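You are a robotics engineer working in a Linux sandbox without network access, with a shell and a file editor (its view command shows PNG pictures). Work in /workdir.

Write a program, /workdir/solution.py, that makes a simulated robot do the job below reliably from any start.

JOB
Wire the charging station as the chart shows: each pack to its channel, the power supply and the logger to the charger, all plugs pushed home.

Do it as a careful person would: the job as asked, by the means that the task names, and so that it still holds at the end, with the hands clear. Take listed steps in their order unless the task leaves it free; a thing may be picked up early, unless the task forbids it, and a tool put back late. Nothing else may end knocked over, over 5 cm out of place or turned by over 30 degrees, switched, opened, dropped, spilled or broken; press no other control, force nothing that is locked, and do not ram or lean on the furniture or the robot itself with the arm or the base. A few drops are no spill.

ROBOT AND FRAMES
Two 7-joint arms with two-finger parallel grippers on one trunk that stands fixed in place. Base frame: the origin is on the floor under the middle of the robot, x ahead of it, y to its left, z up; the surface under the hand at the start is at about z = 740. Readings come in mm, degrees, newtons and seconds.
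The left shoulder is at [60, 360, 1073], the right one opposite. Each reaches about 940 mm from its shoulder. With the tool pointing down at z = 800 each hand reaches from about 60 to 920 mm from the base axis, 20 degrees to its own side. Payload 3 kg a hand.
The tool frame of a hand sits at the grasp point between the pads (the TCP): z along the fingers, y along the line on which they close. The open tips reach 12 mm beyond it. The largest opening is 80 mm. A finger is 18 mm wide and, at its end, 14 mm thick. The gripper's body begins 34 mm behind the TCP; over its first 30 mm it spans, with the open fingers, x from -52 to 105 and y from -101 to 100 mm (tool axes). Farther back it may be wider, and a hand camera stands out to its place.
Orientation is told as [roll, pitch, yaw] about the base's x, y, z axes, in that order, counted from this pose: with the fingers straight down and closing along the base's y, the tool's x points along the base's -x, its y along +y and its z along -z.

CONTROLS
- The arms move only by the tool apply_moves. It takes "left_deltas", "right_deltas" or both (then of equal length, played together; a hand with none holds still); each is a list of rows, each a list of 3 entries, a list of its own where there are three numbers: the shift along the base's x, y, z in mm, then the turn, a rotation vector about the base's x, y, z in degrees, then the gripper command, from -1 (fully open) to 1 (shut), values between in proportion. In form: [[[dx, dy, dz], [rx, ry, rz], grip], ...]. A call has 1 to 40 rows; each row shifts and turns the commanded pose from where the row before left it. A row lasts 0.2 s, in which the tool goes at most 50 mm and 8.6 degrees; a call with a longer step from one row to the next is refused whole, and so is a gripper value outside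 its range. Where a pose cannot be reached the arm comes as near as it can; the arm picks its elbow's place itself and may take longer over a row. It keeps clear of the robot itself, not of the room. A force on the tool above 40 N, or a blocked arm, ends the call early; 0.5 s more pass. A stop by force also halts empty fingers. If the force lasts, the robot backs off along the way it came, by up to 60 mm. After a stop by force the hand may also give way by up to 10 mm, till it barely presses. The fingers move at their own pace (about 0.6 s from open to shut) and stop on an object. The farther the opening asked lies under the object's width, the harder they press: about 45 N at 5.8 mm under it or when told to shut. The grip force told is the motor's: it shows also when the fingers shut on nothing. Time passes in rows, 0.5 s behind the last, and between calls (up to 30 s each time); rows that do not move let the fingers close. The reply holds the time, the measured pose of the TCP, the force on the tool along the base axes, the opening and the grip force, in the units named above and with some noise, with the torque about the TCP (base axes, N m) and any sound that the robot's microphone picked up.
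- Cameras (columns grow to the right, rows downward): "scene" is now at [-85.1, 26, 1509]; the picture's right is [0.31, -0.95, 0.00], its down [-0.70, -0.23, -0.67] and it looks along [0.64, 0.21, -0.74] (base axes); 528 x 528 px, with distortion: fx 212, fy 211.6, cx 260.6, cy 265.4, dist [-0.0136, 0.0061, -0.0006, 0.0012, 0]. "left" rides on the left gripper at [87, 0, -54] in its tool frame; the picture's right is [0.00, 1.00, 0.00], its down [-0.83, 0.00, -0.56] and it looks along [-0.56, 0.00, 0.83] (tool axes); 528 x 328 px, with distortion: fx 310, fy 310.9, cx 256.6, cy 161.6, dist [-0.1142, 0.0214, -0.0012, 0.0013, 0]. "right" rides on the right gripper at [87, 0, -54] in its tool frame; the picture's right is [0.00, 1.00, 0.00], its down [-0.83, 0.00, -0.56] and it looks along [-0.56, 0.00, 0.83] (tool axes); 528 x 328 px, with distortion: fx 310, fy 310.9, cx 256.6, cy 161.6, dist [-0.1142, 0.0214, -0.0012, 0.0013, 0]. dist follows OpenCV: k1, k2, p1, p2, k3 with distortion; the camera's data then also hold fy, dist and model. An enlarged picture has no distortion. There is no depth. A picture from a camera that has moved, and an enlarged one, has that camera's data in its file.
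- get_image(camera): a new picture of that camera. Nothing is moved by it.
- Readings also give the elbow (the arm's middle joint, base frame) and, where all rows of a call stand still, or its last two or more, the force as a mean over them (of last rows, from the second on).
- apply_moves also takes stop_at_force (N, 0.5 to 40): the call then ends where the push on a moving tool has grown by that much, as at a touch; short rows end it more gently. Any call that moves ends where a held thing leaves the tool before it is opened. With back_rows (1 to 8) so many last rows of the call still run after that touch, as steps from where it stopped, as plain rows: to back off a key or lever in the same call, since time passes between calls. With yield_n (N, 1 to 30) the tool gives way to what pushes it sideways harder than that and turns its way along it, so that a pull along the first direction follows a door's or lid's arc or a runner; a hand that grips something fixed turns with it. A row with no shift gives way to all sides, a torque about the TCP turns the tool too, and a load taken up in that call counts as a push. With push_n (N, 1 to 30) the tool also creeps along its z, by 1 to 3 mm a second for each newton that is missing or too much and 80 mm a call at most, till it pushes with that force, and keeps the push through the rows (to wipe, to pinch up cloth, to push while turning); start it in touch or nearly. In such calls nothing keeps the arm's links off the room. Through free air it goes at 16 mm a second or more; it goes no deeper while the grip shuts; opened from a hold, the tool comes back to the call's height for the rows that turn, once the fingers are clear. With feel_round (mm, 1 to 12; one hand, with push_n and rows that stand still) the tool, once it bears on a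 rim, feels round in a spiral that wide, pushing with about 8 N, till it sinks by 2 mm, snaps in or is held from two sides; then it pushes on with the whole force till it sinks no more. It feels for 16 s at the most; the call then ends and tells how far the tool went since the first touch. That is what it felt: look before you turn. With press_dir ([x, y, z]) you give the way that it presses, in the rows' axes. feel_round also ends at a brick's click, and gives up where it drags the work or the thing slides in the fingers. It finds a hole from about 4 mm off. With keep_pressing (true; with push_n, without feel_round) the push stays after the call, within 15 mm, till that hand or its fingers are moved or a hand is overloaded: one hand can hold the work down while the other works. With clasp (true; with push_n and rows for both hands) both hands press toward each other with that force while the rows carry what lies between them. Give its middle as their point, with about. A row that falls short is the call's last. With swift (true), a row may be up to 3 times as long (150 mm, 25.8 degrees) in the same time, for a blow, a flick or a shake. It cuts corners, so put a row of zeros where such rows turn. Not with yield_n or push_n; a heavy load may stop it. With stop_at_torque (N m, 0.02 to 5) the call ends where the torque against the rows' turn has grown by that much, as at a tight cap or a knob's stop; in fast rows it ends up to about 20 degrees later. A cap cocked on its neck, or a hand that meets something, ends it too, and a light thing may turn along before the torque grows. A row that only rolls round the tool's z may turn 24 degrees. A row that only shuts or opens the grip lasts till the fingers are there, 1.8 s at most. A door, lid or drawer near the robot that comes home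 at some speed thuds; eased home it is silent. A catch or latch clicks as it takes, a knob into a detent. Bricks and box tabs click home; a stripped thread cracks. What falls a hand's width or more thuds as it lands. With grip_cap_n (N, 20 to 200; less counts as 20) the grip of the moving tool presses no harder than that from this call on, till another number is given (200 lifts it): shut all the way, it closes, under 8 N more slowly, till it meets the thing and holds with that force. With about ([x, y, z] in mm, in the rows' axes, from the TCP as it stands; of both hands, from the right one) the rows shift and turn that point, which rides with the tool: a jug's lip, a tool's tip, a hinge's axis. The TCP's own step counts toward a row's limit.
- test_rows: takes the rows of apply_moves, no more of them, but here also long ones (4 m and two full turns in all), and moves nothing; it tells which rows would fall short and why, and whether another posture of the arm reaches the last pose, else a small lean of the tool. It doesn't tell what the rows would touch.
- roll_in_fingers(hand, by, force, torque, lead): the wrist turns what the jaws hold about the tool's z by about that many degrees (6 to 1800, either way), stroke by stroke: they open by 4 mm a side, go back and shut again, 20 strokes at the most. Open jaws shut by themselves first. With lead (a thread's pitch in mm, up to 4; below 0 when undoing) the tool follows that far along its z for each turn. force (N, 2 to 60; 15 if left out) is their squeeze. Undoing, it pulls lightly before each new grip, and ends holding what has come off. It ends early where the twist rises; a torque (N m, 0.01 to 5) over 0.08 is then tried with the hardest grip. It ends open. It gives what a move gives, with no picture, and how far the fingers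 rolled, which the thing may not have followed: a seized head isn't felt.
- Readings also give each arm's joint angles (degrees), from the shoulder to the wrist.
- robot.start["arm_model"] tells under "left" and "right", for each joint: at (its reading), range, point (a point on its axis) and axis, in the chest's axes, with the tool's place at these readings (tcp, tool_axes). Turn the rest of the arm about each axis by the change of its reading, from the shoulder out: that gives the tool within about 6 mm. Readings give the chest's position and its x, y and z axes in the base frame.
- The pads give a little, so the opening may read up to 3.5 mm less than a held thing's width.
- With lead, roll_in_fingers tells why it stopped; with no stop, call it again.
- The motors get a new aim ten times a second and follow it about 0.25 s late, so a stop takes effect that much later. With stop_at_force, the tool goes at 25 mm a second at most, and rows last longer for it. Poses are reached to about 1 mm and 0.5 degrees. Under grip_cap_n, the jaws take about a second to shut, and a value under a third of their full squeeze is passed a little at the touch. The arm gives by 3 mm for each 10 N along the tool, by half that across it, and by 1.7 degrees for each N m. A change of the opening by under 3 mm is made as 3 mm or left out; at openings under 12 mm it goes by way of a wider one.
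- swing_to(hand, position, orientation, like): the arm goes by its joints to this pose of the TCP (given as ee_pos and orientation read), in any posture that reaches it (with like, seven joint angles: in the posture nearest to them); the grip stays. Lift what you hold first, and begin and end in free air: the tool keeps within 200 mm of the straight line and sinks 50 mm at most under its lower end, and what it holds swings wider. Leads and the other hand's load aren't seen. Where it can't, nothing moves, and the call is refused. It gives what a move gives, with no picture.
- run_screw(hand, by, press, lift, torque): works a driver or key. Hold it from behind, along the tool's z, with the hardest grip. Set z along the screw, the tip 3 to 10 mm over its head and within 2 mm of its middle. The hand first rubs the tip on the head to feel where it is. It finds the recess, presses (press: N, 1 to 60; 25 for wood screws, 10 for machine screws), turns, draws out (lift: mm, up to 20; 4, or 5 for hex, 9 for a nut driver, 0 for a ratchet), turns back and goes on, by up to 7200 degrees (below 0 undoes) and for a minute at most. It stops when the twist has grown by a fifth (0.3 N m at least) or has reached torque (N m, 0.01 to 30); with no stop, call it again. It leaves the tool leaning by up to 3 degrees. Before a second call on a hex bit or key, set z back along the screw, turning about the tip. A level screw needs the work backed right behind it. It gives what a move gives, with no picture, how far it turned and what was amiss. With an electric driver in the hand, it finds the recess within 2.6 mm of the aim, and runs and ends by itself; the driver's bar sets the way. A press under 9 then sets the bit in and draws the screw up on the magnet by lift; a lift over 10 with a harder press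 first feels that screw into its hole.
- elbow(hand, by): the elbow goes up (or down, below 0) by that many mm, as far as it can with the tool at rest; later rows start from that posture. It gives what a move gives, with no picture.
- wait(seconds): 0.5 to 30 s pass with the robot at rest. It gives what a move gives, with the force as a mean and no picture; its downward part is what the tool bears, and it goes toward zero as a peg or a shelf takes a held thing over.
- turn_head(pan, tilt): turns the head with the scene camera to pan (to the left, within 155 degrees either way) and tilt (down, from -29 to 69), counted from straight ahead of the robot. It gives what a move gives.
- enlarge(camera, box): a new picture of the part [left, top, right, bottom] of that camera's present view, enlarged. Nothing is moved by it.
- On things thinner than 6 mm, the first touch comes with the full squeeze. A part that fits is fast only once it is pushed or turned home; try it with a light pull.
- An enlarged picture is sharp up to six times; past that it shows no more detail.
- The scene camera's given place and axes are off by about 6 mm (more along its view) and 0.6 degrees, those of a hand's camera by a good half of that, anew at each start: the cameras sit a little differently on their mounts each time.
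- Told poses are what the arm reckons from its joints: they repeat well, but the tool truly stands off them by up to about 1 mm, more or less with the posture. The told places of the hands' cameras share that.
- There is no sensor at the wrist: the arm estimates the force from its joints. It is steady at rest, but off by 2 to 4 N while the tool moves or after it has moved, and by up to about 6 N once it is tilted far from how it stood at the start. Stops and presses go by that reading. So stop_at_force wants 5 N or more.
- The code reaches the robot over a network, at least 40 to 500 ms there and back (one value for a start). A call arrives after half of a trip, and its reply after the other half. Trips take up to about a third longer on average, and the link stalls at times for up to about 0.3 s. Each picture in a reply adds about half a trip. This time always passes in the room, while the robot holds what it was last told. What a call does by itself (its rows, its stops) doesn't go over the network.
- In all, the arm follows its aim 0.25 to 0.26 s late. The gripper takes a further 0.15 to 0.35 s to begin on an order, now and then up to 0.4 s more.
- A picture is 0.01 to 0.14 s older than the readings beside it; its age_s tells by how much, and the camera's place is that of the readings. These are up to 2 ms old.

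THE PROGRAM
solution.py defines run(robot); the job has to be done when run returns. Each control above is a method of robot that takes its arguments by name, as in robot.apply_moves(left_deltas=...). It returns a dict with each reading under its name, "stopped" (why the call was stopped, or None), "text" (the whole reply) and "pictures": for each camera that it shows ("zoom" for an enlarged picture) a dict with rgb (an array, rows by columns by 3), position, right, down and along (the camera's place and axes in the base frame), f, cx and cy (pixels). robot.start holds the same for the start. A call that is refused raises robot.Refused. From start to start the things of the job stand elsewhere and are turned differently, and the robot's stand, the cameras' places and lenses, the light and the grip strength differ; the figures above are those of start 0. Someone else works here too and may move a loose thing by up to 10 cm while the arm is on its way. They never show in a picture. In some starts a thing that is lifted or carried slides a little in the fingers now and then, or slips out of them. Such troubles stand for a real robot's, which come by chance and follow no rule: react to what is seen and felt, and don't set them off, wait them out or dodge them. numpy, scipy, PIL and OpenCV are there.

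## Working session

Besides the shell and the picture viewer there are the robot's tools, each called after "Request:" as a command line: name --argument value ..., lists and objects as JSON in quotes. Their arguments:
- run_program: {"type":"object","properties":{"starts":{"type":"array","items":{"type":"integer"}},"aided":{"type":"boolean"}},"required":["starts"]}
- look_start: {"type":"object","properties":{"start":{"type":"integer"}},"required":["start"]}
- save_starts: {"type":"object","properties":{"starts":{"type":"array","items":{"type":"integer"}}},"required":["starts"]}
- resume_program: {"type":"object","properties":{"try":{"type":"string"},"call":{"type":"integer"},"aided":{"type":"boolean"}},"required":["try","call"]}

Start 0 reads:
t: 0.0
left_ee_pos: [466.5, 469.6, 1039.2]
left_orientation: [0.0, 0.0, -0.1]
left_wrist_force: [0.0, 0.0, 0.0]
left_wrist_torque: [0.0, 0.0, 0.0]
left_width: 80.0
left_finger_force: 0.1
left_joint angles: [-17.1, -19.8, 2.0, 144.7, 0.8, 55.0, -15.7]
left_elbow: [33.0, 349.1, 1398.0]
right_ee_pos: [521.2, 5.1, 1036.8]
right_orientation: [0.0, 0.0, 0.0]
right_wrist_force: [0.0, 0.0, 0.0]
right_wrist_torque: [0.0, 0.0, 0.0]
right_width: 80.0
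right_finger_force: 0.1
right_joint angles: [33.8, 8.7, 4.7, 112.6, -0.8, 58.7, 38.9]
right_elbow: [164.0, -281.9, 1372.9]
chest position: [-0.1, -0.0, 1073.0]
chest axes: [[1.0, 0.0004, 0.0], [-0.0004, 1.0, 0.0], [0.0, 0.0, 1.0]]
head pan, tilt: [18.2, 47.6]
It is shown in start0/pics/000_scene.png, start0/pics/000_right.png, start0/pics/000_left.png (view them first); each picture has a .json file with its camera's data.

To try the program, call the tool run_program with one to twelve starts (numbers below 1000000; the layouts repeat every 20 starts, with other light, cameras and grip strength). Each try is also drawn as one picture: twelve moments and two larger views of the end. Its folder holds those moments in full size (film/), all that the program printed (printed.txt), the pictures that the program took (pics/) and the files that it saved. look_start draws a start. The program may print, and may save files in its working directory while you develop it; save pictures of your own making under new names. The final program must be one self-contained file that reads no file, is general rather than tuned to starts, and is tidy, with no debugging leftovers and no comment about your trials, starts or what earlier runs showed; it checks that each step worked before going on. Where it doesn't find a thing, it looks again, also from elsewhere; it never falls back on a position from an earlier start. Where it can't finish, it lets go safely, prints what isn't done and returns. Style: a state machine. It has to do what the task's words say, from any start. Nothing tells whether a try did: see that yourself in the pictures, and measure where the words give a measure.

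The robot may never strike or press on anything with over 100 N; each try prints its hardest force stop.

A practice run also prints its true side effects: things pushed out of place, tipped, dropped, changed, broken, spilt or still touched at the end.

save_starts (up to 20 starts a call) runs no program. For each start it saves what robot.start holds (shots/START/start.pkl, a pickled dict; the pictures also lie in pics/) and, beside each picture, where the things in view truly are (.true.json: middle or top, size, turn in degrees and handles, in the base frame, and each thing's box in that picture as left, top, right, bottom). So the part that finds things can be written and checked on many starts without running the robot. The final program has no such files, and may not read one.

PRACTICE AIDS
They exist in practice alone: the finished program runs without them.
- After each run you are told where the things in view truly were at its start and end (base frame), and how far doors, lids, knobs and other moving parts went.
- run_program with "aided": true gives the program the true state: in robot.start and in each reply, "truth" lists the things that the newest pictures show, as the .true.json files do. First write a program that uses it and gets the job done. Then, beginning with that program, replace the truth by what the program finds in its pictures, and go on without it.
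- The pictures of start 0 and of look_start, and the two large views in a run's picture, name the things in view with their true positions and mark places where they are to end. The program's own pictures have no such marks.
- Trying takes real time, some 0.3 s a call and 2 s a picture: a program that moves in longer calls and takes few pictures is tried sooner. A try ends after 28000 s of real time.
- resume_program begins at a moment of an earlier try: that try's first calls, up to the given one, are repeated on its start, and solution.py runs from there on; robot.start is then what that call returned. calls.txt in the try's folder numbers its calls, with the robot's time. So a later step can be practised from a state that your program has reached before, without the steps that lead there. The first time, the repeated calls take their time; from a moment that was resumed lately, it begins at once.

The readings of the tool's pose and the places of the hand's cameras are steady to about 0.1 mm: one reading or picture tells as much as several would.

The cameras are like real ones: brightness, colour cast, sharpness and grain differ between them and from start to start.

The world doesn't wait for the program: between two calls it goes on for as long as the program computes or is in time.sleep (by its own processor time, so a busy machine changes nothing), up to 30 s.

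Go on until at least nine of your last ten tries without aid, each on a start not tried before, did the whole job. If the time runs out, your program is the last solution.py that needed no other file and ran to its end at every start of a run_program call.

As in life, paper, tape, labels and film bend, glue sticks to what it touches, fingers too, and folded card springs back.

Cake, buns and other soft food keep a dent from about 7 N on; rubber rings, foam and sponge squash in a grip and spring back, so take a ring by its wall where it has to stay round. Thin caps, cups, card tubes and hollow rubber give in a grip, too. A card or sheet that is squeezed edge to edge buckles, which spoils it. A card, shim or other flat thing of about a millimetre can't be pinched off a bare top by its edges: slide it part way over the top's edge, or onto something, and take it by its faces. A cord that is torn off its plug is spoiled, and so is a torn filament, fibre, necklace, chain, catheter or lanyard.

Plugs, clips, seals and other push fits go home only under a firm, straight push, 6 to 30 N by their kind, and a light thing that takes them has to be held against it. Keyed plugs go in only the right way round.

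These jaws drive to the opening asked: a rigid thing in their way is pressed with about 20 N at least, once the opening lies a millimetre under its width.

```bash
cd /workdir; ls -laR . | head -60; nproc; free -g; python3 -c "import numpy, scipy, cv2, PIL; print(numpy.__version__, scipy.__version__, cv2.__version__, PIL.__version__)"; pip list 2>/dev/null | head -50
```

```text
.:
total 16
drwxr-xr-x  4 agent agent 4096 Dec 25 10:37 .
drwxr-xr-x 22 root  root  4096 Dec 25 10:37 ..
drwxr-xr-x  2 agent agent 4096 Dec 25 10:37 pics
drwxr-xr-x  3 agent agent 4096 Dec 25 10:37 start0

./pics:
total 8
drwxr-xr-x 2 agent agent 4096 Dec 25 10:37 .
drwxr-xr-x 4 agent agent 4096 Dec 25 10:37 ..

./start0:
total 12
drwxr-xr-x 3 agent agent 4096 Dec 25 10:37 .
drwxr-xr-x 4 agent agent 4096 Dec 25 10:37 ..
drwxr-xr-x 2 agent agent 4096 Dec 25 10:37 pics

./start0/pics:
total 908
drwxr-xr-x 2 agent agent   4096 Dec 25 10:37 .
drwxr-xr-x 3 agent agent   4096 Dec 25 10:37 ..
-rw-r--r-- 1 agent agent    269 Jan  1  1970 000_left.json
-rw-r--r-- 1 agent agent 242279 Jan  1  1970 000_left.png
-rw-r--r-- 1 agent agent    268 Jan  1  1970 000_right.json
-rw-r--r-- 1 agent agent 270251 Jan  1  1970 000_right.png
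-rw-r--r-- 1 agent agent    273 Jan  1  1970 000_scene.json
-rw-r--r-- 1 agent agent 390661 Jan  1  1970 000_scene.png
2
               total        used        free      shared  buff/cache   available
Mem:               3           0           3           0           0           3
Swap:              0           0           0
2.3.5 1.16.1 4.12.0 12.3.0
```

View /workdir/start0/pics/000_scene.png

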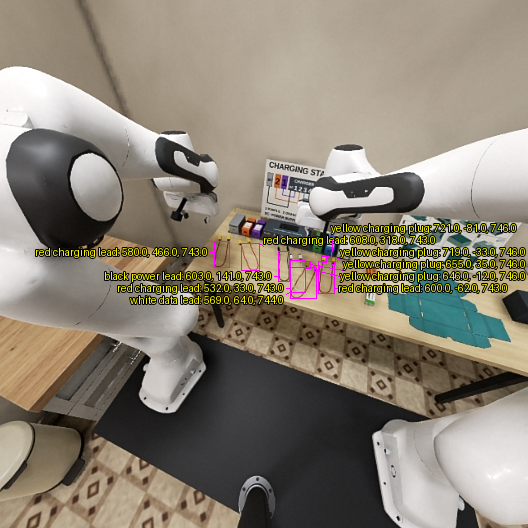

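View /workdir/start0/pics/000_right.png

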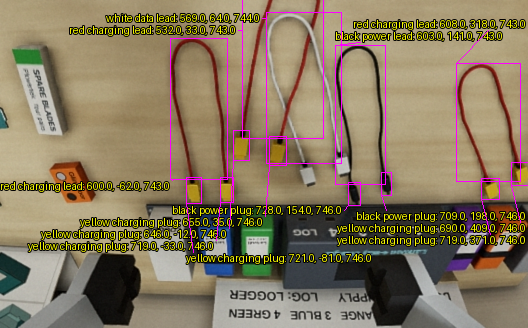

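View /workdir/start0/pics/000_left.png

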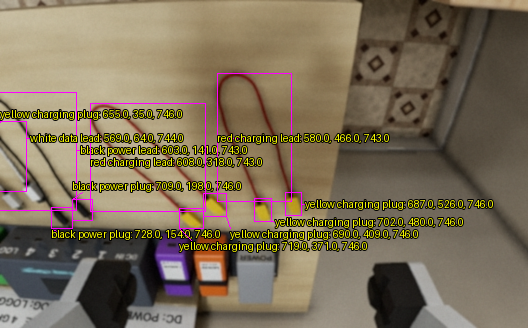

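Request:
save_starts --starts '[0,1,2,3,4,5,6,7,8,9,10,11,12,13,14,15,16,17,18,19]'

```text
shots/0: start.pkl, pics/000_scene.true.json, pics/000_right.true.json, pics/000_left.true.json
shots/1: start.pkl, pics/000_scene.true.json, pics/000_right.true.json, pics/000_left.true.json
shots/2: start.pkl, pics/000_scene.true.json, pics/000_right.true.json, pics/000_left.true.json
shots/3: start.pkl, pics/000_scene.true.json, pics/000_right.true.json, pics/000_left.true.json
shots/4: start.pkl, pics/000_scene.true.json, pics/000_right.true.json, pics/000_left.true.json
shots/5: start.pkl, pics/000_scene.true.json, pics/000_right.true.json, pics/000_left.true.json
shots/6: start.pkl, pics/000_scene.true.json, pics/000_right.true.json, pics/000_left.true.json
shots/7: start.pkl, pics/000_scene.true.json, pics/000_right.true.json, pics/000_left.true.json
shots/8: start.pkl, pics/000_scene.true.json, pics/000_right.true.json, pics/000_left.true.json
shots/9: start.pkl, pics/000_scene.true.json, pics/000_right.true.json, pics/000_left.true.json
shots/10: start.pkl, pics/000_scene.true.json, pics/000_right.true.json, pics/000_left.true.json
shots/11: start.pkl, pics/000_scene.true.json, pics/000_right.true.json, pics/000_left.true.json
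shots/12: start.pkl, pics/000_scene.true.json, pics/000_right.true.json, pics/000_left.true.json
shots/13: start.pkl, pics/000_scene.true.json, pics/000_right.true.json, pics/000_left.true.json
shots/14: start.pkl, pics/000_scene.true.json, pics/000_right.true.json, pics/000_left.true.json
shots/15: start.pkl, pics/000_scene.true.json, pics/000_right.true.json, pics/000_left.true.json
shots/16: start.pkl, pics/000_scene.true.json, pics/000_right.true.json, pics/000_left.true.json
shots/17: start.pkl, pics/000_scene.true.json, pics/000_right.true.json, pics/000_left.true.json
shots/18: start.pkl, pics/000_scene.true.json, pics/000_right.true.json, pics/000_left.true.json
shots/19: start.pkl, pics/000_scene.true.json, pics/000_right.true.json, pics/000_left.true.json
```

```bash
cd /workdir; cat start0/pics/*.json
```

```text
{"position": [380.5, 469.3, 1092.9], "right": [0.0012, 1.0, 0.0007], "down": [0.8268, -0.0014, 0.5624], "along": [0.5624, -0.0, -0.8268], "f": 310.0, "cx": 256.6, "cy": 161.6, "fy": 310.9, "dist": [-0.1142, 0.0214, -0.0012, 0.0013, 0], "model": "radial", "age_s": 0.03}{"position": [433.9, 4.0, 1091.3], "right": [-0.0008, 1.0, -0.0], "down": [0.8273, 0.0007, 0.5617], "along": [0.5617, 0.0005, -0.8273], "f": 310.0, "cx": 256.6, "cy": 161.6, "fy": 310.9, "dist": [-0.1142, 0.0214, -0.0012, 0.0013, 0], "model": "radial", "age_s": 0.048}{"position": [-85.1, 26.0, 1509.0], "right": [0.3133, -0.9497, 0.0], "down": [-0.7015, -0.2314, -0.674], "along": [0.6401, 0.2111, -0.7387], "f": 212.0, "cx": 260.6, "cy": 265.4, "fy": 211.6, "dist": [-0.0136, 0.0061, -0.0006, 0.0012, 0], "model": "radial", "age_s": 0.046}
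```

```bash
cd /workdir; ls -R shots/0; cat shots/0/pics/000_scene.true.json; echo; cat shots/0/pics/000_right.true.json; echo; python3 -c "
import pickle,pprint
d=pickle.load(open('shots/0/start.pkl','rb'))
for k,v in d.items():
    if k=='pictures':
        for c,p in v.items(): print(c,{a:(b if a!='rgb' else b.shape) for a,b in p.items()})
    else: print(k,':',v)
"
```

```text
shots/0:
pics
start.pkl

shots/0/pics:
000_left.json
000_left.png
000_left.true.json
000_right.json
000_right.png
000_right.true.json
000_scene.json
000_scene.png
000_scene.true.json
{"time_s": 0.0, "things": [{"name": "black power lead", "centre": [603.0, 141.0, 743.0], "corners": [[520.0, 134.0, 742.0], [528.0, 103.0, 742.0], [706.0, 145.0, 746.0], [687.0, 189.0, 746.0]], "top_z": 746.0, "box": [278, 251, 289, 281]}, {"name": "black power plug", "centre": [709.0, 198.0, 746.0], "size": [12.0, 12.0, 36.0], "yaw": -67.0, "tilt": 90, "foot_top_z": [740.0, 752.0]}, {"name": "black power plug", "centre": [728.0, 154.0, 746.0], "size": [12.0, 12.0, 36.0], "yaw": -67.0, "tilt": 90, "foot_top_z": [740.0, 753.0]}, {"name": "red charging lead", "centre": [580.0, 466.0, 743.0], "corners": [[496.0, 456.0, 742.0], [503.0, 428.0, 742.0], [680.0, 473.0, 746.0], [665.0, 519.0, 746.0]], "top_z": 746.0, "box": [214, 241, 229, 267]}, {"name": "yellow charging plug", "centre": [687.0, 526.0, 746.0], "size": [17.0, 12.0, 34.0], "yaw": -72.0, "tilt": 90, "foot_top_z": [740.0, 752.0]}, {"name": "yellow charging plug", "centre": [702.0, 480.0, 746.0], "size": [17.0, 12.0, 34.0], "yaw": -72.0, "tilt": 90, "foot_top_z": [740.0, 752.0]}, {"name": "red charging lead", "centre": [608.0, 318.0, 743.0], "corners": [[532.0, 282.0, 742.0], [548.0, 258.0, 742.0], [701.0, 357.0, 746.0], [672.0, 395.0, 746.0]], "top_z": 746.0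, "box": [241, 243, 259, 270]}, {"name": "yellow charging plug", "centre": [690.0, 409.0, 746.0], "size": [17.0, 12.0, 34.0], "yaw": -53.0, "tilt": 90, "foot_top_z": [740.0, 752.0]}, {"name": "yellow charging plug", "centre": [719.0, 371.0, 746.0], "size": [17.0, 12.0, 34.0], "yaw": -53.0, "tilt": 90, "foot_top_z": [740.0, 752.0]}, {"name": "red charging lead", "centre": [532.0, 33.0, 743.0], "corners": [[447.0, 38.0, 742.0], [623.0, -9.0, 746.0], [632.0, 39.0, 747.0], [454.0, 66.0, 742.0]], "top_z": 747.0, "box": [290, 267, 316, 298]}, {"name": "yellow charging plug", "centre": [655.0, 35.0, 746.0], "size": [17.0, 12.0, 34.0], "yaw": -99.0, "tilt": 88, "foot_top_z": [740.0, 753.0], "box": [305, 261, 310, 268]}, {"name": "yellow charging plug", "centre": [646.0, -12.0, 746.0], "size": [17.0, 12.0, 34.0], "yaw": -98.0, "tilt": 90, "foot_top_z": [740.0, 752.0], "box": [314, 265, 319, 271]}, {"name": "red charging lead", "centre": [600.0, -62.0, 743.0], "corners": [[516.0, -49.0, 742.0], [516.0, -78.0, 742.0], [698.0, -82.0, 746.0], [696.0, -34.0, 746.0]], "top_z": 746.0, "box": [318, 261, 334, 293]}, {"name": "yellow charging plug", "centre": [719.0, -33.0, 746.0], "size": [17.0, 12.0, 34.0], "yaw": -88.0, "tilt": 90, "foot_top_z": [740.0, 752.0], "box": [321, 256, 326, 262]}, {"name": "yellow charging plug", "centre": [721.0, -81.0, 746.0], "size": [17.0, 12.0, 34.0], "yaw": -88.0, "tilt": 90, "foot_top_z": [740.0, 752.0], "box": [331, 257, 335, 264]}, {"name": "white data lead", "centre": [569.0, 64.0, 744.0], "corners": [[486.0, 51.0, 746.0], [494.0, 24.0, 743.0], [670.0, 73.0, 746.0], [653.0, 119.0, 746.0]], "top_z": 746.0, "box": [290, 260, 305, 292]}]}
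{"time_s": 0.0, "things": [{"name": "black power lead", "centre": [603.0, 141.0, 743.0], "corners": [[520.0, 134.0, 742.0], [528.0, 103.0, 742.0], [706.0, 145.0, 746.0], [687.0, 189.0, 746.0]], "top_z": 746.0, "box": [335, 45, 385, 184]}, {"name": "black power plug", "centre": [709.0, 198.0, 746.0], "size": [12.0, 12.0, 36.0], "yaw": -67.0, "tilt": 90, "foot_top_z": [740.0, 752.0], "box": [381, 172, 391, 195]}, {"name": "black power plug", "centre": [728.0, 154.0, 746.0], "size": [12.0, 12.0, 36.0], "yaw": -67.0, "tilt": 90, "foot_top_z": [740.0, 753.0], "box": [348, 182, 360, 205]}, {"name": "red charging lead", "centre": [580.0, 466.0, 743.0], "corners": [[496.0, 456.0, 742.0], [503.0, 428.0, 742.0], [680.0, 473.0, 746.0], [665.0, 519.0, 746.0]], "top_z": 746.0}, {"name": "yellow charging plug", "centre": [687.0, 526.0, 746.0], "size": [17.0, 12.0, 34.0], "yaw": -72.0, "tilt": 90, "foot_top_z": [740.0, 752.0]}, {"name": "yellow charging plug", "centre": [702.0, 480.0, 746.0], "size": [17.0, 12.0, 34.0], "yaw": -72.0, "tilt": 90, "foot_top_z": [740.0, 752.0]}, {"name": "red charging lead", "centre": [608.0, 318.0, 743.0], "corners": [[532.0, 282.0, 742.0], [548.0, 258.0, 742.0], [701.0, 357.0, 746.0], [672.0, 395.0, 746.0]], "top_z": 746.0, "box": [456, 63, 520, 181]}, {"name": "yellow charging plug", "centre": [690.0, 409.0, 746.0], "size": [17.0, 12.0, 34.0], "yaw": -53.0, "tilt": 90, "foot_top_z": [740.0, 752.0], "box": [511, 162, 529, 185]}, {"name": "yellow charging plug", "centre": [719.0, 371.0, 746.0], "size": [17.0, 12.0, 34.0], "yaw": -53.0, "tilt": 90, "foot_top_z": [740.0, 752.0], "box": [481, 178, 499, 199]}, {"name": "red charging lead", "centre": [532.0, 33.0, 743.0], "corners": [[447.0, 38.0, 742.0], [623.0, -9.0, 746.0], [632.0, 39.0, 747.0], [454.0, 66.0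, 742.0]], "top_z": 747.0, "box": [242, -23, 323, 138]}, {"name": "yellow charging plug", "centre": [655.0, 35.0, 746.0], "size": [17.0, 12.0, 34.0], "yaw": -99.0, "tilt": 88, "foot_top_z": [740.0, 753.0], "box": [269, 136, 286, 165]}, {"name": "yellow charging plug", "centre": [646.0, -12.0, 746.0], "size": [17.0, 12.0, 34.0], "yaw": -98.0, "tilt": 90, "foot_top_z": [740.0, 752.0], "box": [233, 130, 249, 160]}, {"name": "red charging lead", "centre": [600.0, -62.0, 743.0], "corners": [[516.0, -49.0, 742.0], [516.0, -78.0, 742.0], [698.0, -82.0, 746.0], [696.0, -34.0, 746.0]], "top_z": 746.0, "box": [170, 38, 227, 179]}, {"name": "yellow charging plug", "centre": [719.0, -33.0, 746.0], "size": [17.0, 12.0, 34.0], "yaw": -88.0, "tilt": 90, "foot_top_z": [740.0, 752.0], "box": [220, 177, 233, 202]}, {"name": "yellow charging plug", "centre": [721.0, -81.0, 746.0], "size": [17.0, 12.0, 34.0], "yaw": -88.0, "tilt": 90, "foot_top_z": [740.0, 752.0], "box": [186, 177, 201, 203]}, {"name": "white data lead", "centre": [569.0, 64.0, 744.0], "corners": [[486.0, 51.0, 746.0], [494.0, 24.0, 743.0], [670.0, 73.0, 746.0], [653.0, 119.0, 746.0]], "top_z": 746.0, "box": [266, 12, 341, 163]}]}
stopped : None
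text : t: 0.0
left_ee_pos: [466.5, 469.6, 1039.2]
left_orientation: [0.0, 0.0, -0.1]
left_wrist_force: [0.0, 0.0, 0.0]
left_wrist_torque: [0.0, 0.0, 0.0]
left_width: 80.0
left_finger_force: 0.1
left_joint angles: [-17.1, -19.8, 2.0, 144.7, 0.8, 55.0, -15.7]
left_elbow: [33.0, 349.1, 1398.0]
right_ee_pos: [521.2, 5.1, 1036.8]
right_orientation: [0.0, 0.0, 0.0]
right_wrist_force: [0.0, 0.0, 0.0]
right_wrist_torque: [0.0, 0.0, 0.0]
right_width: 80.0
right_finger_force: 0.1
right_joint angles: [33.8, 8.7, 4.7, 112.6, -0.8, 58.7, 38.9]
right_elbow: [164.0, -281.9, 1372.9]
chest position: [-0.1, -0.0, 1073.0]
chest axes: [[1.0, 0.0004, 0.0], [-0.0004, 1.0, 0.0], [0.0, 0.0, 1.0]]
head pan, tilt: [18.2, 47.6]
t : 0.0
left_ee_pos : [466.5, 469.6, 1039.2]
left_orientation : [0.0, 0.0, -0.1]
left_wrist_force : [0.0, 0.0, 0.0]
left_wrist_torque : [0.0, 0.0, 0.0]
left_width : 80.0
left_finger_force : 0.1
left_joint angles : [-17.1, -19.8, 2.0, 144.7, 0.8, 55.0, -15.7]
left_elbow : [33.0, 349.1, 1398.0]
right_ee_pos : [521.2, 5.1, 1036.8]
right_orientation : [0.0, 0.0, 0.0]
right_wrist_force : [0.0, 0.0, 0.0]
right_wrist_torque : [0.0, 0.0, 0.0]
right_width : 80.0
right_finger_force : 0.1
right_joint angles : [33.8, 8.7, 4.7, 112.6, -0.8, 58.7, 38.9]
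right_elbow : [164.0, -281.9, 1372.9]
chest position : [-0.1, -0.0, 1073.0]
chest axes : [[1.0, 0.0004, 0.0], [-0.0004, 1.0, 0.0], [0.0, 0.0, 1.0]]
head pan, tilt : [18.2, 47.6]
scene {'position': array([ -85.1,   26. , 1509. ]), 'right': array([ 0.3133, -0.9497,  0.    ]), 'down': array([-0.7015, -0.2314, -0.674 ]), 'along': array([ 0.6401,  0.2111, -0.7387]), 'f': 212.0, 'cx': 260.6, 'cy': 265.4, 'fy': 211.6, 'dist': array([-0.0136,  0.0061, -0.0006,  0.0012,  0.    ]), 'model': 'radial', 'age_s': 0.046, 'rgb': (528, 528, 3)}
right {'position': array([ 433.9,    4. , 1091.3]), 'right': array([-8.e-04,  1.e+00, -0.e+00]), 'down': array([8.273e-01, 7.000e-04, 5.617e-01]), 'along': array([ 5.617e-01,  5.000e-04, -8.273e-01]), 'f': 310.0, 'cx': 256.6, 'cy': 161.6, 'fy': 310.9, 'dist': array([-0.1142,  0.0214, -0.0012,  0.0013,  0.    ]), 'model': 'radial', 'age_s': 0.048, 'rgb': (328, 528, 3)}
left {'position': array([ 380.5,  469.3, 1092.9]), 'right': array([1.2e-03, 1.0e+00, 7.0e-04]), 'down': array([ 0.8268, -0.0014,  0.5624]), 'along': array([ 0.5624, -0.    , -0.8268]), 'f': 310.0, 'cx': 256.6, 'cy': 161.6, 'fy': 310.9, 'dist': array([-0.1142,  0.0214, -0.0012,  0.0013,  0.    ]), 'model': 'radial', 'age_s': 0.03, 'rgb': (328, 528, 3)}
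arm_model : {'left': {'at': [-17.06, -19.77, 1.96, 144.68, 0.77, 55.03, -15.75], 'range': [[-164.0, 164.0], [-99.0, 99.0], [-164.0, 164.0], [6.0, 174.0], [-164.0, 164.0], [-33.0, 179.0], [-209.0, 119.0]], 'point': [[60.0, 360.0, 0.0], [60.0, 360.0, 0.0], [-42.2, 328.6, 297.4], [32.8, 348.7, 325.3], [381.8, 445.5, 173.1], [381.8, 445.5, 173.1], [466.6, 469.3, 66.1]], 'axis': [[0.0, 0.0, -1.0], [-0.2934, 0.956, 0.0], [0.3233, 0.0992, -0.9411], [-0.2626, 0.9648, 0.0115], [-0.7894, -0.2217, 0.5725], [-0.27, 0.9629, 0.0005], [-0.0007, -0.0007, 1.0]], 'slides': [False, False, False, False, False, False, False], 'tcp': [466.6, 469.4, -33.9], 'tool_axes': [[-1.0, 0.0015, -0.0007], [0.0015, 1.0, 0.0007], [0.0007, 0.0007, -1.0]]}, 'right': {'at': [33.83, 8.71, 4.72, 112.63, -0.83, 58.7, 38.92], 'range': [[-164.0, 164.0], [-99.0, 99.0], [-164.0, 164.0], [6.0, 174.0], [-164.0, 164.0], [-33.0, 179.0], [-209.0, 119.0]], 'point': [[60.0, -360.0, 0.0], [60.0, -360.0, 0.0], [99.7, -333.4, 312.4], [163.5, -282.5, 299.9], [452.8, -50.3, 170.9], [452.8, -50.3, 170.9], [521.2, 5.0, 63.9]], 'axis': [[0.0, 0.0, 1.0], [-0.5568, 0.8307, 0.0], [0.1257, 0.0843, 0.9885], [-0.6225, 0.7825, 0.0125], [0.6646, 0.537, -0.5196], [-0.6284, 0.7779, 0.0001], [-0.0001, 0.0, -1.0]], 'slides': [False, False, False, False, False, False, False], 'tcp': [521.2, 5.0, -36.1], 'tool_axes': [[-1.0, -0.0002, 0.0001], [-0.0002, 1.0, 0.0], [-0.0001, 0.0, -1.0]]}}
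```

```bash
cd /workdir; mkdir -p tmp; cat > tools_m.py <<'E'
import cv2, numpy as np, sys
def montage(files,out,cols=2,scale=1.0,labels=True):
    ims=[]
    for f in files:
        im=cv2.imread(f) if isinstance(f,str) else f
        if scale!=1: im=cv2.resize(im,None,fx=scale,fy=scale,interpolation=cv2.INTER_CUBIC if scale>1 else cv2.INTER_AREA)
        im=im.copy()
        if labels and isinstance(f,str): cv2.putText(im,f[-28:],(3,12),cv2.FONT_HERSHEY_SIMPLEX,0.4,(0,255,255),1)
        ims.append(im)
    h=max(i.shape[0] for i in ims); w=max(i.shape[1] for i in ims)
    rows=(len(ims)+cols-1)//cols
    M=np.zeros((rows*h,cols*w,3),np.uint8)
    for k,i in enumerate(ims):
        M[(k//cols)*h:(k//cols)*h+i.shape[0],(k%cols)*w:(k%cols)*w+i.shape[1]]=i
    cv2.imwrite(out,M)
if __name__=='__main__':
    montage(sys.argv[4:],sys.argv[1],int(sys.argv[2]),float(sys.argv[3]))
E
python3 tools_m.py tmp/a.png 1 2.2 shots/0/pics/000_right.png shots/0/pics/000_left.png
python3 tools_m.py tmp/b.png 4 0.8 $(for i in 1 2 3 4 5 6 7 8 9 10 11 12; do echo shots/$i/pics/000_scene.png; done)
```

```text
(no output)
```

View /workdir/tmp/a.png

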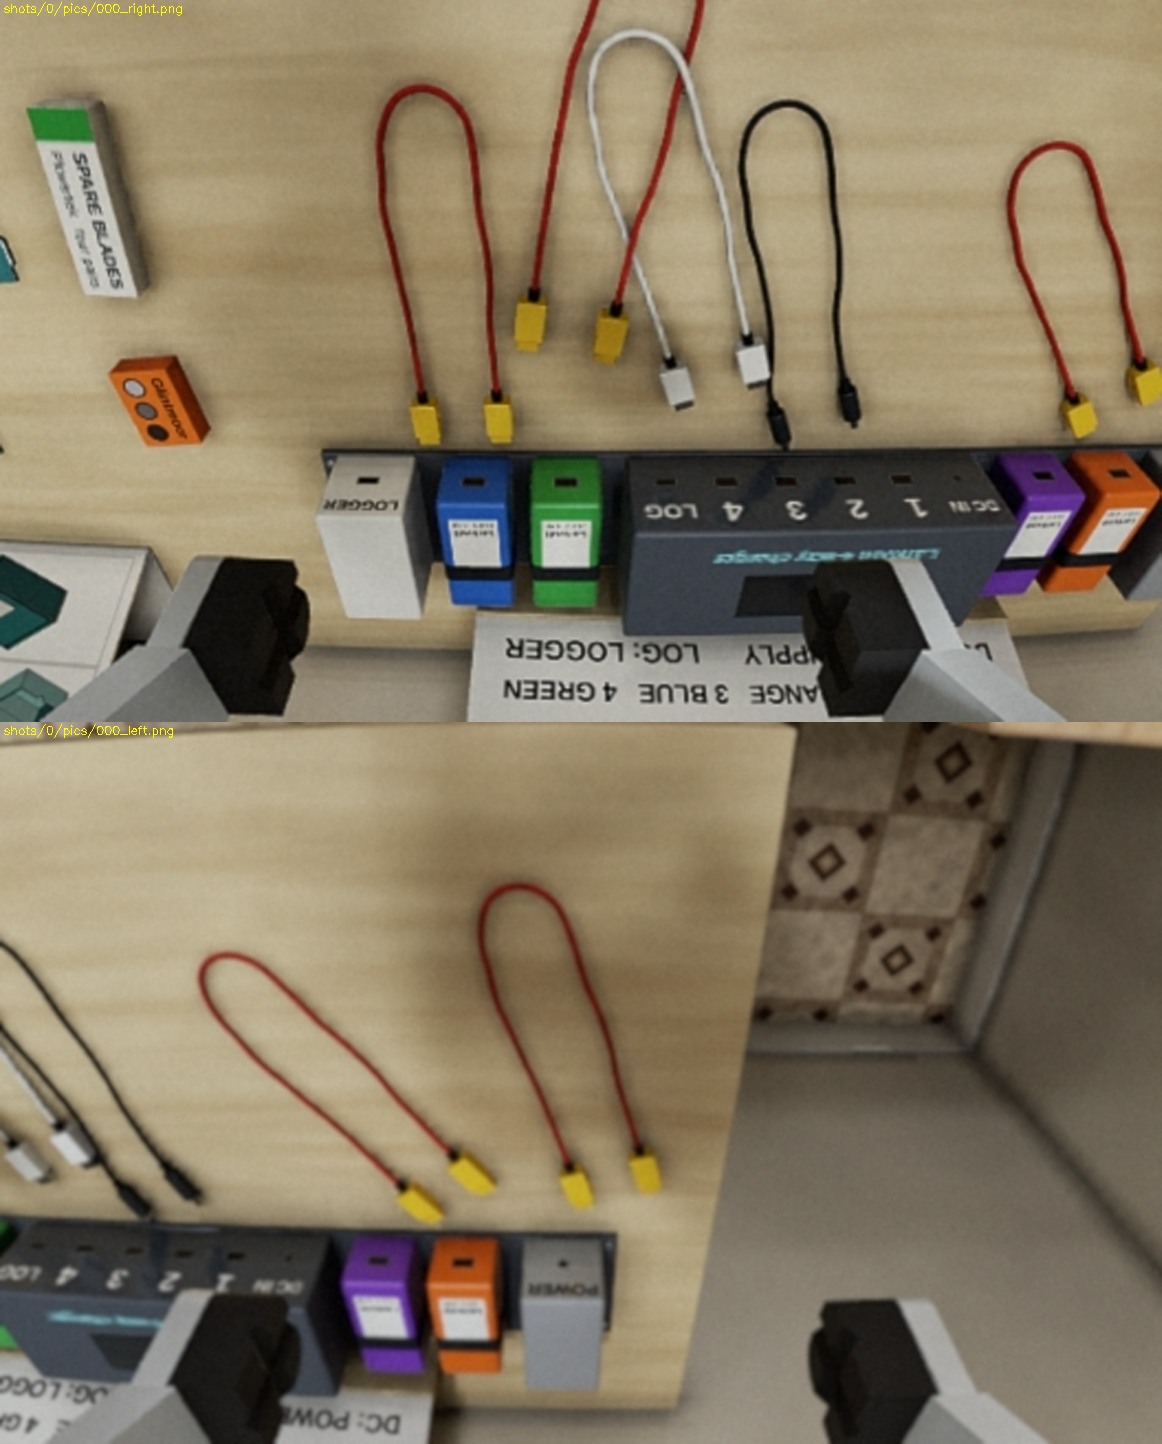

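View /workdir/tmp/b.png

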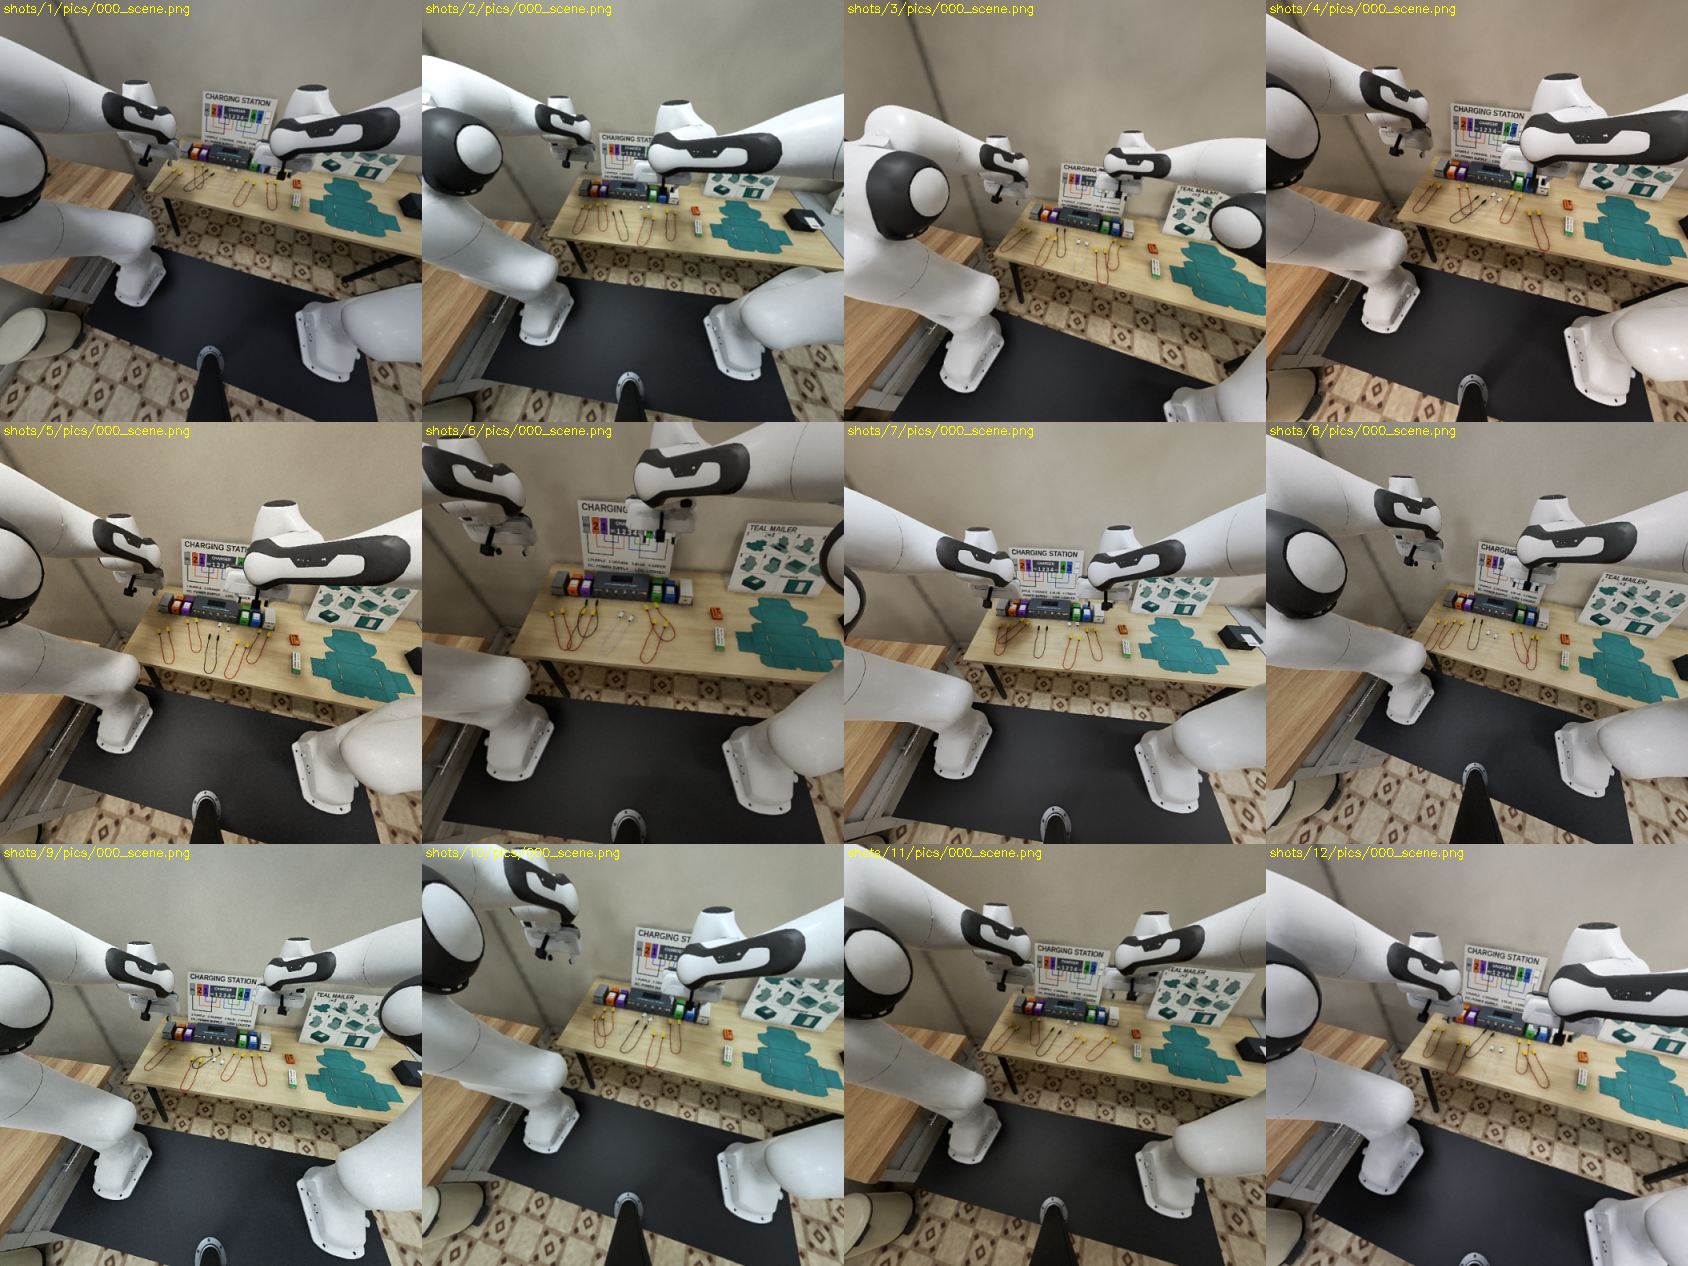

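```bash
cd /workdir; python3 tools_m.py tmp/a.png 4 0.9 $(for i in 1 2 3 4 5 6 7 8 9 10; do echo shots/$i/pics/000_right.png shots/$i/pics/000_left.png; done)
python3 tools_m.py tmp/b.png 4 0.9 $(for i in 11 12 13 14 15 16 17 18 19; do echo shots/$i/pics/000_right.png shots/$i/pics/000_left.png; done)
python3 - <<'E'
import json,pickle
for s in range(20):
    d=pickle.load(open(f'shots/{s}/start.pkl','rb'))
    print(s,d['left_ee_pos'],d['right_ee_pos'],d['chest position'],d['head pan, tilt'] if 'head pan, tilt' in d else '', d['pictures']['scene']['position'], d['pictures']['left']['f'],d['pictures']['right']['f'],d['pictures']['scene']['f'])
    seen={}
    for c in ('scene','left','right'):
        for t in json.load(open(f'shots/{s}/pics/000_{c}.true.json'))['things']:
            seen[(t['name'],tuple(t['centre']))]=t
    print('   ',[(k[0].split()[0][0]+k[0].split()[-1][0],)+tuple(int(x) for x in k[1])+(t.get('yaw'),t.get('tilt')) for k,t in seen.items() if 'lead' not in k[0]])
    print('   ',set(k[0] for k in seen))
E
```

```text
0 [466.5, 469.6, 1039.2] [521.2, 5.1, 1036.8] [-0.1, -0.0, 1073.0] [18.2, 47.6] [ -85.1   26.  1509. ] 310.0 310.0 212.0
    [('bp', 709, 198, 746, -67.0, 90), ('bp', 728, 154, 746, -67.0, 90), ('yp', 687, 526, 746, -72.0, 90), ('yp', 702, 480, 746, -72.0, 90), ('yp', 690, 409, 746, -53.0, 90), ('yp', 719, 371, 746, -53.0, 90), ('yp', 655, 35, 746, -99.0, 88), ('yp', 646, -12, 746, -98.0, 90), ('yp', 719, -33, 746, -88.0, 90), ('yp', 721, -81, 746, -88.0, 90)]
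    {'red charging lead', 'yellow charging plug', 'black power plug', 'black power lead', 'white data lead'}
1 [424.9, 397.7, 1022.7] [478.7, -77.6, 1033.5] [-0.0, -0.1, 1073.0] [17.1, 55.4] [ -92.3   22.  1498.4] 310.0 310.0 215.9
    [('bp', 722, 286, 746, -116.0, 89), ('bp', 699, 241, 746, -118.0, 88), ('yp', 666, 485, 746, -104.0, 90), ('yp', 654, 438, 746, -104.0, 90), ('yp', 749, 375, 746, -71.0, 90), ('yp', 764, 330, 746, -70.0, 90), ('yp', 706, 28, 746, -103.0, 90), ('yp', 696, -19, 746, -103.0, 90), ('yp', 731, -90, 746, -83.0, 90), ('yp', 737, -137, 746, -83.0, 90)]
    {'red charging lead', 'yellow charging plug', 'black power plug', 'black power lead', 'white data lead'}
2 [577.2, 350.1, 1063.9] [408.6, -41.6, 1108.2] [-0.1, 0.0, 1072.9] [7.1, 48.6] [ -82.5   10.1 1507.6] 310.0 310.0 209.5
    [('bp', 573, 195, 746, -68.0, 90), ('bp', 591, 150, 746, -68.0, 90), ('yp', 604, 396, 746, -91.0, 90), ('yp', 603, 348, 746, -91.0, 90), ('yp', 631, 306, 746, -74.0, 90), ('yp', 644, 260, 746, -74.0, 90), ('yp', 578, -4, 746, -98.0, 88), ('yp', 565, -51, 746, -95.0, 88), ('yp', 630, -133, 746, -92.0, 90), ('yp', 628, -181, 746, -92.0, 90)]
    {'red charging lead', 'yellow charging plug', 'black power plug', 'black power lead', 'white data lead'}
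3 [500.1, 422.6, 1061.2] [660.5, -42.4, 1073.1] [0.1, -0.1, 1073.1] [16.7, 38.4] [ -77.2   26.1 1522.9] 310.0 310.0 224.2
    [('bp', 701, 244, 746, -80.0, 90), ('bp', 709, 197, 746, -80.0, 90), ('yp', 649, 448, 746, -109.0, 90), ('yp', 633, 403, 746, -109.0, 90), ('yp', 624, 280, 746, -93.0, 90), ('yp', 621, 232, 746, -93.0, 90), ('yp', 604, -8, 746, -81.0, 90), ('yp', 611, -55, 746, -81.0, 90), ('yp', 713, -107, 746, -119.0, 90), ('yp', 689, -149, 746, -119.0, 90)]
    {'red charging lead', 'yellow charging plug', 'black power plug', 'black power lead', 'white data lead'}
4 [494.0, 420.7, 1048.9] [407.9, -46.1, 1084.9] [0.0, -0.1, 1073.2] [13.8, 51.4] [ -86.9   19.  1503.6] 310.0 310.0 233.7
    [('bp', 597, 165, 746, -114.0, 88), ('bp', 575, 122, 746, -117.0, 90), ('yp', 630, 443, 746, -99.0, 90), ('yp', 623, 396, 746, -99.0, 90), ('yp', 651, 288, 746, -69.0, 90), ('yp', 668, 243, 746, -67.0, 90), ('yp', 670, -15, 746, -101.0, 90), ('yp', 661, -62, 746, -101.0, 90), ('yp', 552, -115, 746, -72.0, 90), ('yp', 567, -161, 746, -72.0, 90)]
    {'red charging lead', 'yellow charging plug', 'black power plug', 'black power lead', 'white data lead'}
5 [461.6, 406.6, 1009.1] [409.3, -35.3, 1085.2] [0.1, -0.0, 1073.2] [11.4, 51.6] [ -86.5   15.6 1503.4] 310.0 310.0 225.6
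    [('bp', 486, 126, 746, -89.0, 90), ('bp', 487, 81, 746, -88.0, 90), ('yp', 458, 397, 746, -61.0, 90), ('yp', 481, 355, 746, -61.0, 90), ('yp', 560, 268, 746, -67.0, 90), ('yp', 578, 223, 746, -67.0, 90), ('yp', 481, -25, 746, -102.0, 90), ('yp', 471, -72, 746, -102.0, 90), ('yp', 577, -133, 746, -107.0, 90), ('yp', 562, -178, 746, -107.0, 90)]
    {'red charging lead', 'yellow charging plug', 'black power plug', 'black power lead', 'white data lead'}
6 [504.7, 448.0, 1078.1] [568.8, -18.3, 1108.3] [-0.0, -0.1, 1072.8] [6.2, 54.4] [ -88.3    8.3 1499.7] 310.0 310.0 279.2
    [('bp', 620, 282, 746, -87.0, 90), ('bp', 622, 233, 746, -88.0, 90), ('yp', 531, 420, 746, -62.0, 90), ('yp', 554, 377, 746, -65.0, 90), ('yp', 559, 281, 746, -97.0, 90), ('yp', 557, 236, 746, -97.0, 90), ('yp', 612, 4, 746, -68.0, 90), ('yp', 630, -40, 746, -68.0, 90), ('yp', 536, -41, 746, -106.0, 90), ('yp', 524, -87, 746, -106.0, 90)]
    {'red charging lead', 'yellow charging plug', 'black power plug', 'black power lead', 'white data lead'}
7 [485.2, 302.4, 1028.1] [505.4, -114.2, 1037.2] [-0.1, 0.0, 1072.7] [6.4, 48.6] [ -82.3    9.1 1507.7] 310.0 310.0 222.5
    [('bp', 623, 175, 746, -89.0, 90), ('bp', 624, 127, 746, -89.0, 90), ('yp', 615, 405, 746, -85.0, 90), ('yp', 619, 355, 746, -84.0, 88), ('yp', 677, 285, 746, -121.0, 90), ('yp', 652, 244, 746, -121.0, 90), ('yp', 575, -15, 746, -100.0, 90), ('yp', 567, -62, 746, -100.0, 90), ('yp', 631, -102, 746, -80.0, 90), ('yp', 639, -149, 746, -80.0, 90)]
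    {'red charging lead', 'yellow charging plug', 'black power plug', 'black power lead', 'white data lead'}
8 [478.1, 430.9, 1110.2] [485.0, -9.3, 1093.5] [0.1, 0.0, 1073.2] [17.3, 54.2] [ -91.1   22.7 1499.8] 310.0 310.0 203.9
    [('bp', 540, 223, 746, -84.0, 90), ('bp', 545, 175, 746, -84.0, 90), ('yp', 465, 425, 746, -91.0, 90), ('yp', 464, 377, 746, -91.0, 90), ('yp', 501, 333, 746, -96.0, 90), ('yp', 496, 285, 746, -96.0, 90), ('yp', 522, -16, 746, -73.0, 90), ('yp', 546, -59, 746, -69.0, 90), ('yp', 519, -131, 746, -96.0, 90), ('yp', 522, -159, 746, -88.0, 90)]
    {'red charging lead', 'yellow charging plug', 'black power plug', 'black power lead', 'white data lead'}
9 [518.0, 347.8, 1045.5] [650.8, -153.7, 1042.5] [0.1, -0.1, 1073.0] [9.9, 48.1] [ -82.6   14.2 1508.4] 310.0 310.0 224.0
    [('bp', 651, 134, 746, -69.0, 90), ('bp', 668, 89, 746, -70.0, 90), ('yp', 649, 410, 746, -110.0, 90), ('yp', 633, 364, 746, -110.0, 90), ('yp', 564, 228, 746, -89.0, 90), ('yp', 561, 179, 746, -93.0, 90), ('yp', 656, -4, 746, -108.0, 90), ('yp', 641, -50, 746, -108.0, 90), ('yp', 652, -97, 746, -79.0, 90), ('yp', 661, -144, 746, -79.0, 90)]
    {'red charging lead', 'yellow charging plug', 'black power plug', 'black power lead', 'white data lead'}
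10 [522.4, 460.9, 1101.5] [483.7, -39.0, 1033.8] [0.0, 0.1, 1073.0] [15.1, 56.6] [ -92.9   19.1 1496.7] 310.0 310.0 232.2
    [('bp', 619, 167, 746, -99.0, 90), ('bp', 599, 115, 746, -101.0, 90), ('yp', 586, 405, 746, -67.0, 90), ('yp', 605, 361, 746, -67.0, 90), ('yp', 665, 371, 746, -79.0, 90), ('yp', 674, 323, 746, -79.0, 90), ('yp', 564, 62, 746, -90.0, 90), ('yp', 564, 14, 746, -90.0, 90), ('yp', 670, -6, 746, -80.0, 90), ('yp', 678, -53, 746, -80.0, 90)]
    {'red charging lead', 'yellow charging plug', 'black power plug', 'black power lead', 'white data lead'}
11 [535.3, 319.0, 1064.6] [595.1, -145.3, 1051.1] [-0.0, 0.1, 1073.0] [12.0, 53.9] [ -88.9   15.9 1500.3] 310.0 310.0 222.4
    [('bp', 651, 172, 746, -106.0, 90), ('bp', 637, 126, 746, -106.0, 90), ('yp', 629, 429, 746, -105.0, 90), ('yp', 616, 382, 746, -105.0, 90), ('yp', 702, 321, 746, -75.0, 90), ('yp', 715, 275, 746, -75.0, 90), ('yp', 622, 19, 746, -117.0, 90), ('yp', 599, -24, 746, -118.0, 90), ('yp', 656, -148, 746, -123.0, 90), ('yp', 629, -188, 746, -123.0, 90)]
    {'red charging lead', 'yellow charging plug', 'black power plug', 'black power lead', 'white data lead'}
12 [450.8, 356.6, 1018.5] [407.8, -49.0, 1092.5] [-0.2, 0.1, 1072.8] [19.1, 48.8] [ -86.6   26.7 1507.3] 310.0 310.0 259.0
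    [('bp', 731, 244, 746, -104.0, 90), ('bp', 719, 198, 746, -104.0, 90), ('yp', 662, 511, 746, -82.0, 90), ('yp', 668, 464, 746, -82.0, 90), ('yp', 607, 348, 746, -86.0, 90), ('yp', 611, 300, 746, -87.0, 90), ('yp', 640, 17, 746, -59.0, 88), ('yp', 665, -26, 746, -60.0, 90), ('yp', 716, 53, 746, -84.0, 90), ('yp', 722, 5, 746, -84.0, 90)]
    {'red charging lead', 'yellow charging plug', 'black power plug', 'black power lead', 'white data lead'}
13 [465.3, 334.7, 1029.1] [586.1, -131.3, 1069.8] [-0.0, 0.1, 1073.0] [11.5, 49.5] [ -84.4   16.1 1506.4] 310.0 310.0 225.0
    [('bp', 578, 226, 746, -86.0, 90), ('bp', 581, 178, 746, -86.0, 90), ('yp', 526, 394, 746, -89.0, 90), ('yp', 526, 346, 746, -89.0, 90), ('yp', 587, 337, 746, -89.0, 90), ('yp', 588, 289, 746, -89.0, 90), ('yp', 536, -23, 746, -107.0, 90), ('yp', 522, -69, 746, -107.0, 90), ('yp', 588, -98, 746, -84.0, 90), ('yp', 593, -146, 746, -84.0, 90)]
    {'red charging lead', 'yellow charging plug', 'black power plug', 'black power lead', 'white data lead'}
14 [403.6, 514.6, 1056.2] [623.6, 8.4, 1080.4] [0.0, 0.1, 1073.0] [17.2, 53.2] [ -90.    22.9 1501.2] 310.0 310.0 230.3
    [('bp', 600, 319, 746, -103.0, 90), ('bp', 590, 272, 746, -103.0, 90), ('yp', 612, 570, 746, -116.0, 90), ('yp', 591, 526, 746, -116.0, 90), ('yp', 613, 455, 746, -94.0, 90), ('yp', 609, 408, 746, -94.0, 90), ('yp', 597, 76, 746, -103.0, 90), ('yp', 591, 28, 746, -103.0, 90), ('yp', 497, -30, 746, -81.0, 90), ('yp', 505, -77, 746, -81.0, 90)]
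    {'red charging lead', 'yellow charging plug', 'black power plug', 'black power lead', 'white data lead'}
15 [434.2, 532.3, 1022.4] [484.1, 27.7, 1091.2] [0.0, -0.1, 1073.0] [16.0, 51.8] [ -88.1   21.7 1503.2] 310.0 310.0 277.9
    [('bp', 540, 307, 746, -113.0, 90), ('bp', 521, 262, 746, -111.0, 90), ('yp', 504, 532, 746, -71.0, 90), ('yp', 520, 487, 746, -71.0, 90), ('yp', 473, 392, 746, -58.0, 88), ('yp', 489, 352, 746, -58.0, 89), ('yp', 490, 84, 746, -109.0, 90), ('yp', 475, 38, 746, -109.0, 90), ('yp', 535, -41, 746, -66.0, 90), ('yp', 555, -85, 746, -66.0, 90)]
    {'red charging lead', 'yellow charging plug', 'black power plug', 'black power lead', 'white data lead'}
16 [511.7, 422.1, 1087.8] [668.2, -170.5, 1091.9] [0.1, 0.1, 1072.9] [20.8, 50.0] [ -88.4   28.6 1505.7] 310.0 310.0 243.5
    [('bp', 643, 170, 746, -100.0, 90), ('bp', 634, 123, 746, -100.0, 90), ('yp', 698, 480, 746, -102.0, 90), ('yp', 688, 433, 746, -102.0, 90), ('yp', 728, 298, 746, -84.0, 90), ('yp', 732, 250, 746, -84.0, 90), ('yp', 706, -29, 746, -63.0, 90), ('yp', 728, -72, 746, -63.0, 90), ('yp', 635, -82, 746, -100.0, 90), ('yp', 627, -130, 746, -100.0, 90)]
    {'red charging lead', 'yellow charging plug', 'black power plug', 'black power lead', 'white data lead'}
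17 [488.0, 394.8, 1054.8] [660.1, -47.4, 1099.4] [-0.1, 0.1, 1073.0] [20.6, 50.4] [ -88.8   28.3 1505.1] 310.0 310.0 232.0
    [('bp', 653, 169, 746, -105.0, 90), ('bp', 640, 123, 746, -105.0, 90), ('yp', 616, 459, 746, -118.0, 90), ('yp', 593, 417, 746, -118.0, 90), ('yp', 670, 343, 746, -83.0, 90), ('yp', 676, 295, 746, -83.0, 90), ('yp', 718, 31, 746, -99.0, 90), ('yp', 711, -17, 746, -99.0, 90), ('yp', 615, -43, 746, -109.0, 90), ('yp', 599, -88, 746, -109.0, 90)]
    {'red charging lead', 'yellow charging plug', 'black power plug', 'black power lead', 'white data lead'}
18 [443.4, 329.7, 1066.2] [656.9, -159.2, 1027.1] [0.0, -0.1, 1072.9] [3.6, 41.2] [ -75.6    5.5 1518.6] 310.0 310.0 204.5
    [('bp', 627, 202, 747, 108.0, 93), ('bp', 633, 168, 746, 85.0, 90), ('yp', 521, 383, 746, -99.0, 90), ('yp', 513, 336, 746, -99.0, 90), ('yp', 628, 339, 746, -69.0, 90), ('yp', 645, 295, 746, -69.0, 90), ('yp', 566, -5, 746, -56.0, 90), ('yp', 598, -45, 746, -59.0, 90), ('yp', 630, -170, 746, -117.0, 90), ('yp', 609, -213, 746, -117.0, 90)]
    {'red charging lead', 'yellow charging plug', 'black power plug', 'black power lead', 'white data lead'}
19 [453.6, 333.6, 1079.4] [546.9, -96.6, 1050.7] [0.1, 0.1, 1072.9] [11.6, 49.4] [ -84.3   16.3 1506.5] 310.0 310.0 247.0
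    [('bp', 656, 116, 746, -55.0, 90), ('bp', 684, 77, 746, -55.0, 90), ('yp', 593, 421, 746, -106.0, 90), ('yp', 580, 375, 746, -106.0, 90), ('yp', 560, 312, 746, -85.0, 90), ('yp', 565, 264, 746, -85.0, 90), ('yp', 584, -38, 746, -103.0, 90), ('yp', 572, -86, 746, -102.0, 88), ('yp', 655, -68, 746, -89.0, 90), ('yp', 656, -116, 746, -89.0, 90)]
    {'red charging lead', 'yellow charging plug', 'black power plug', 'black power lead', 'white data lead'}
```

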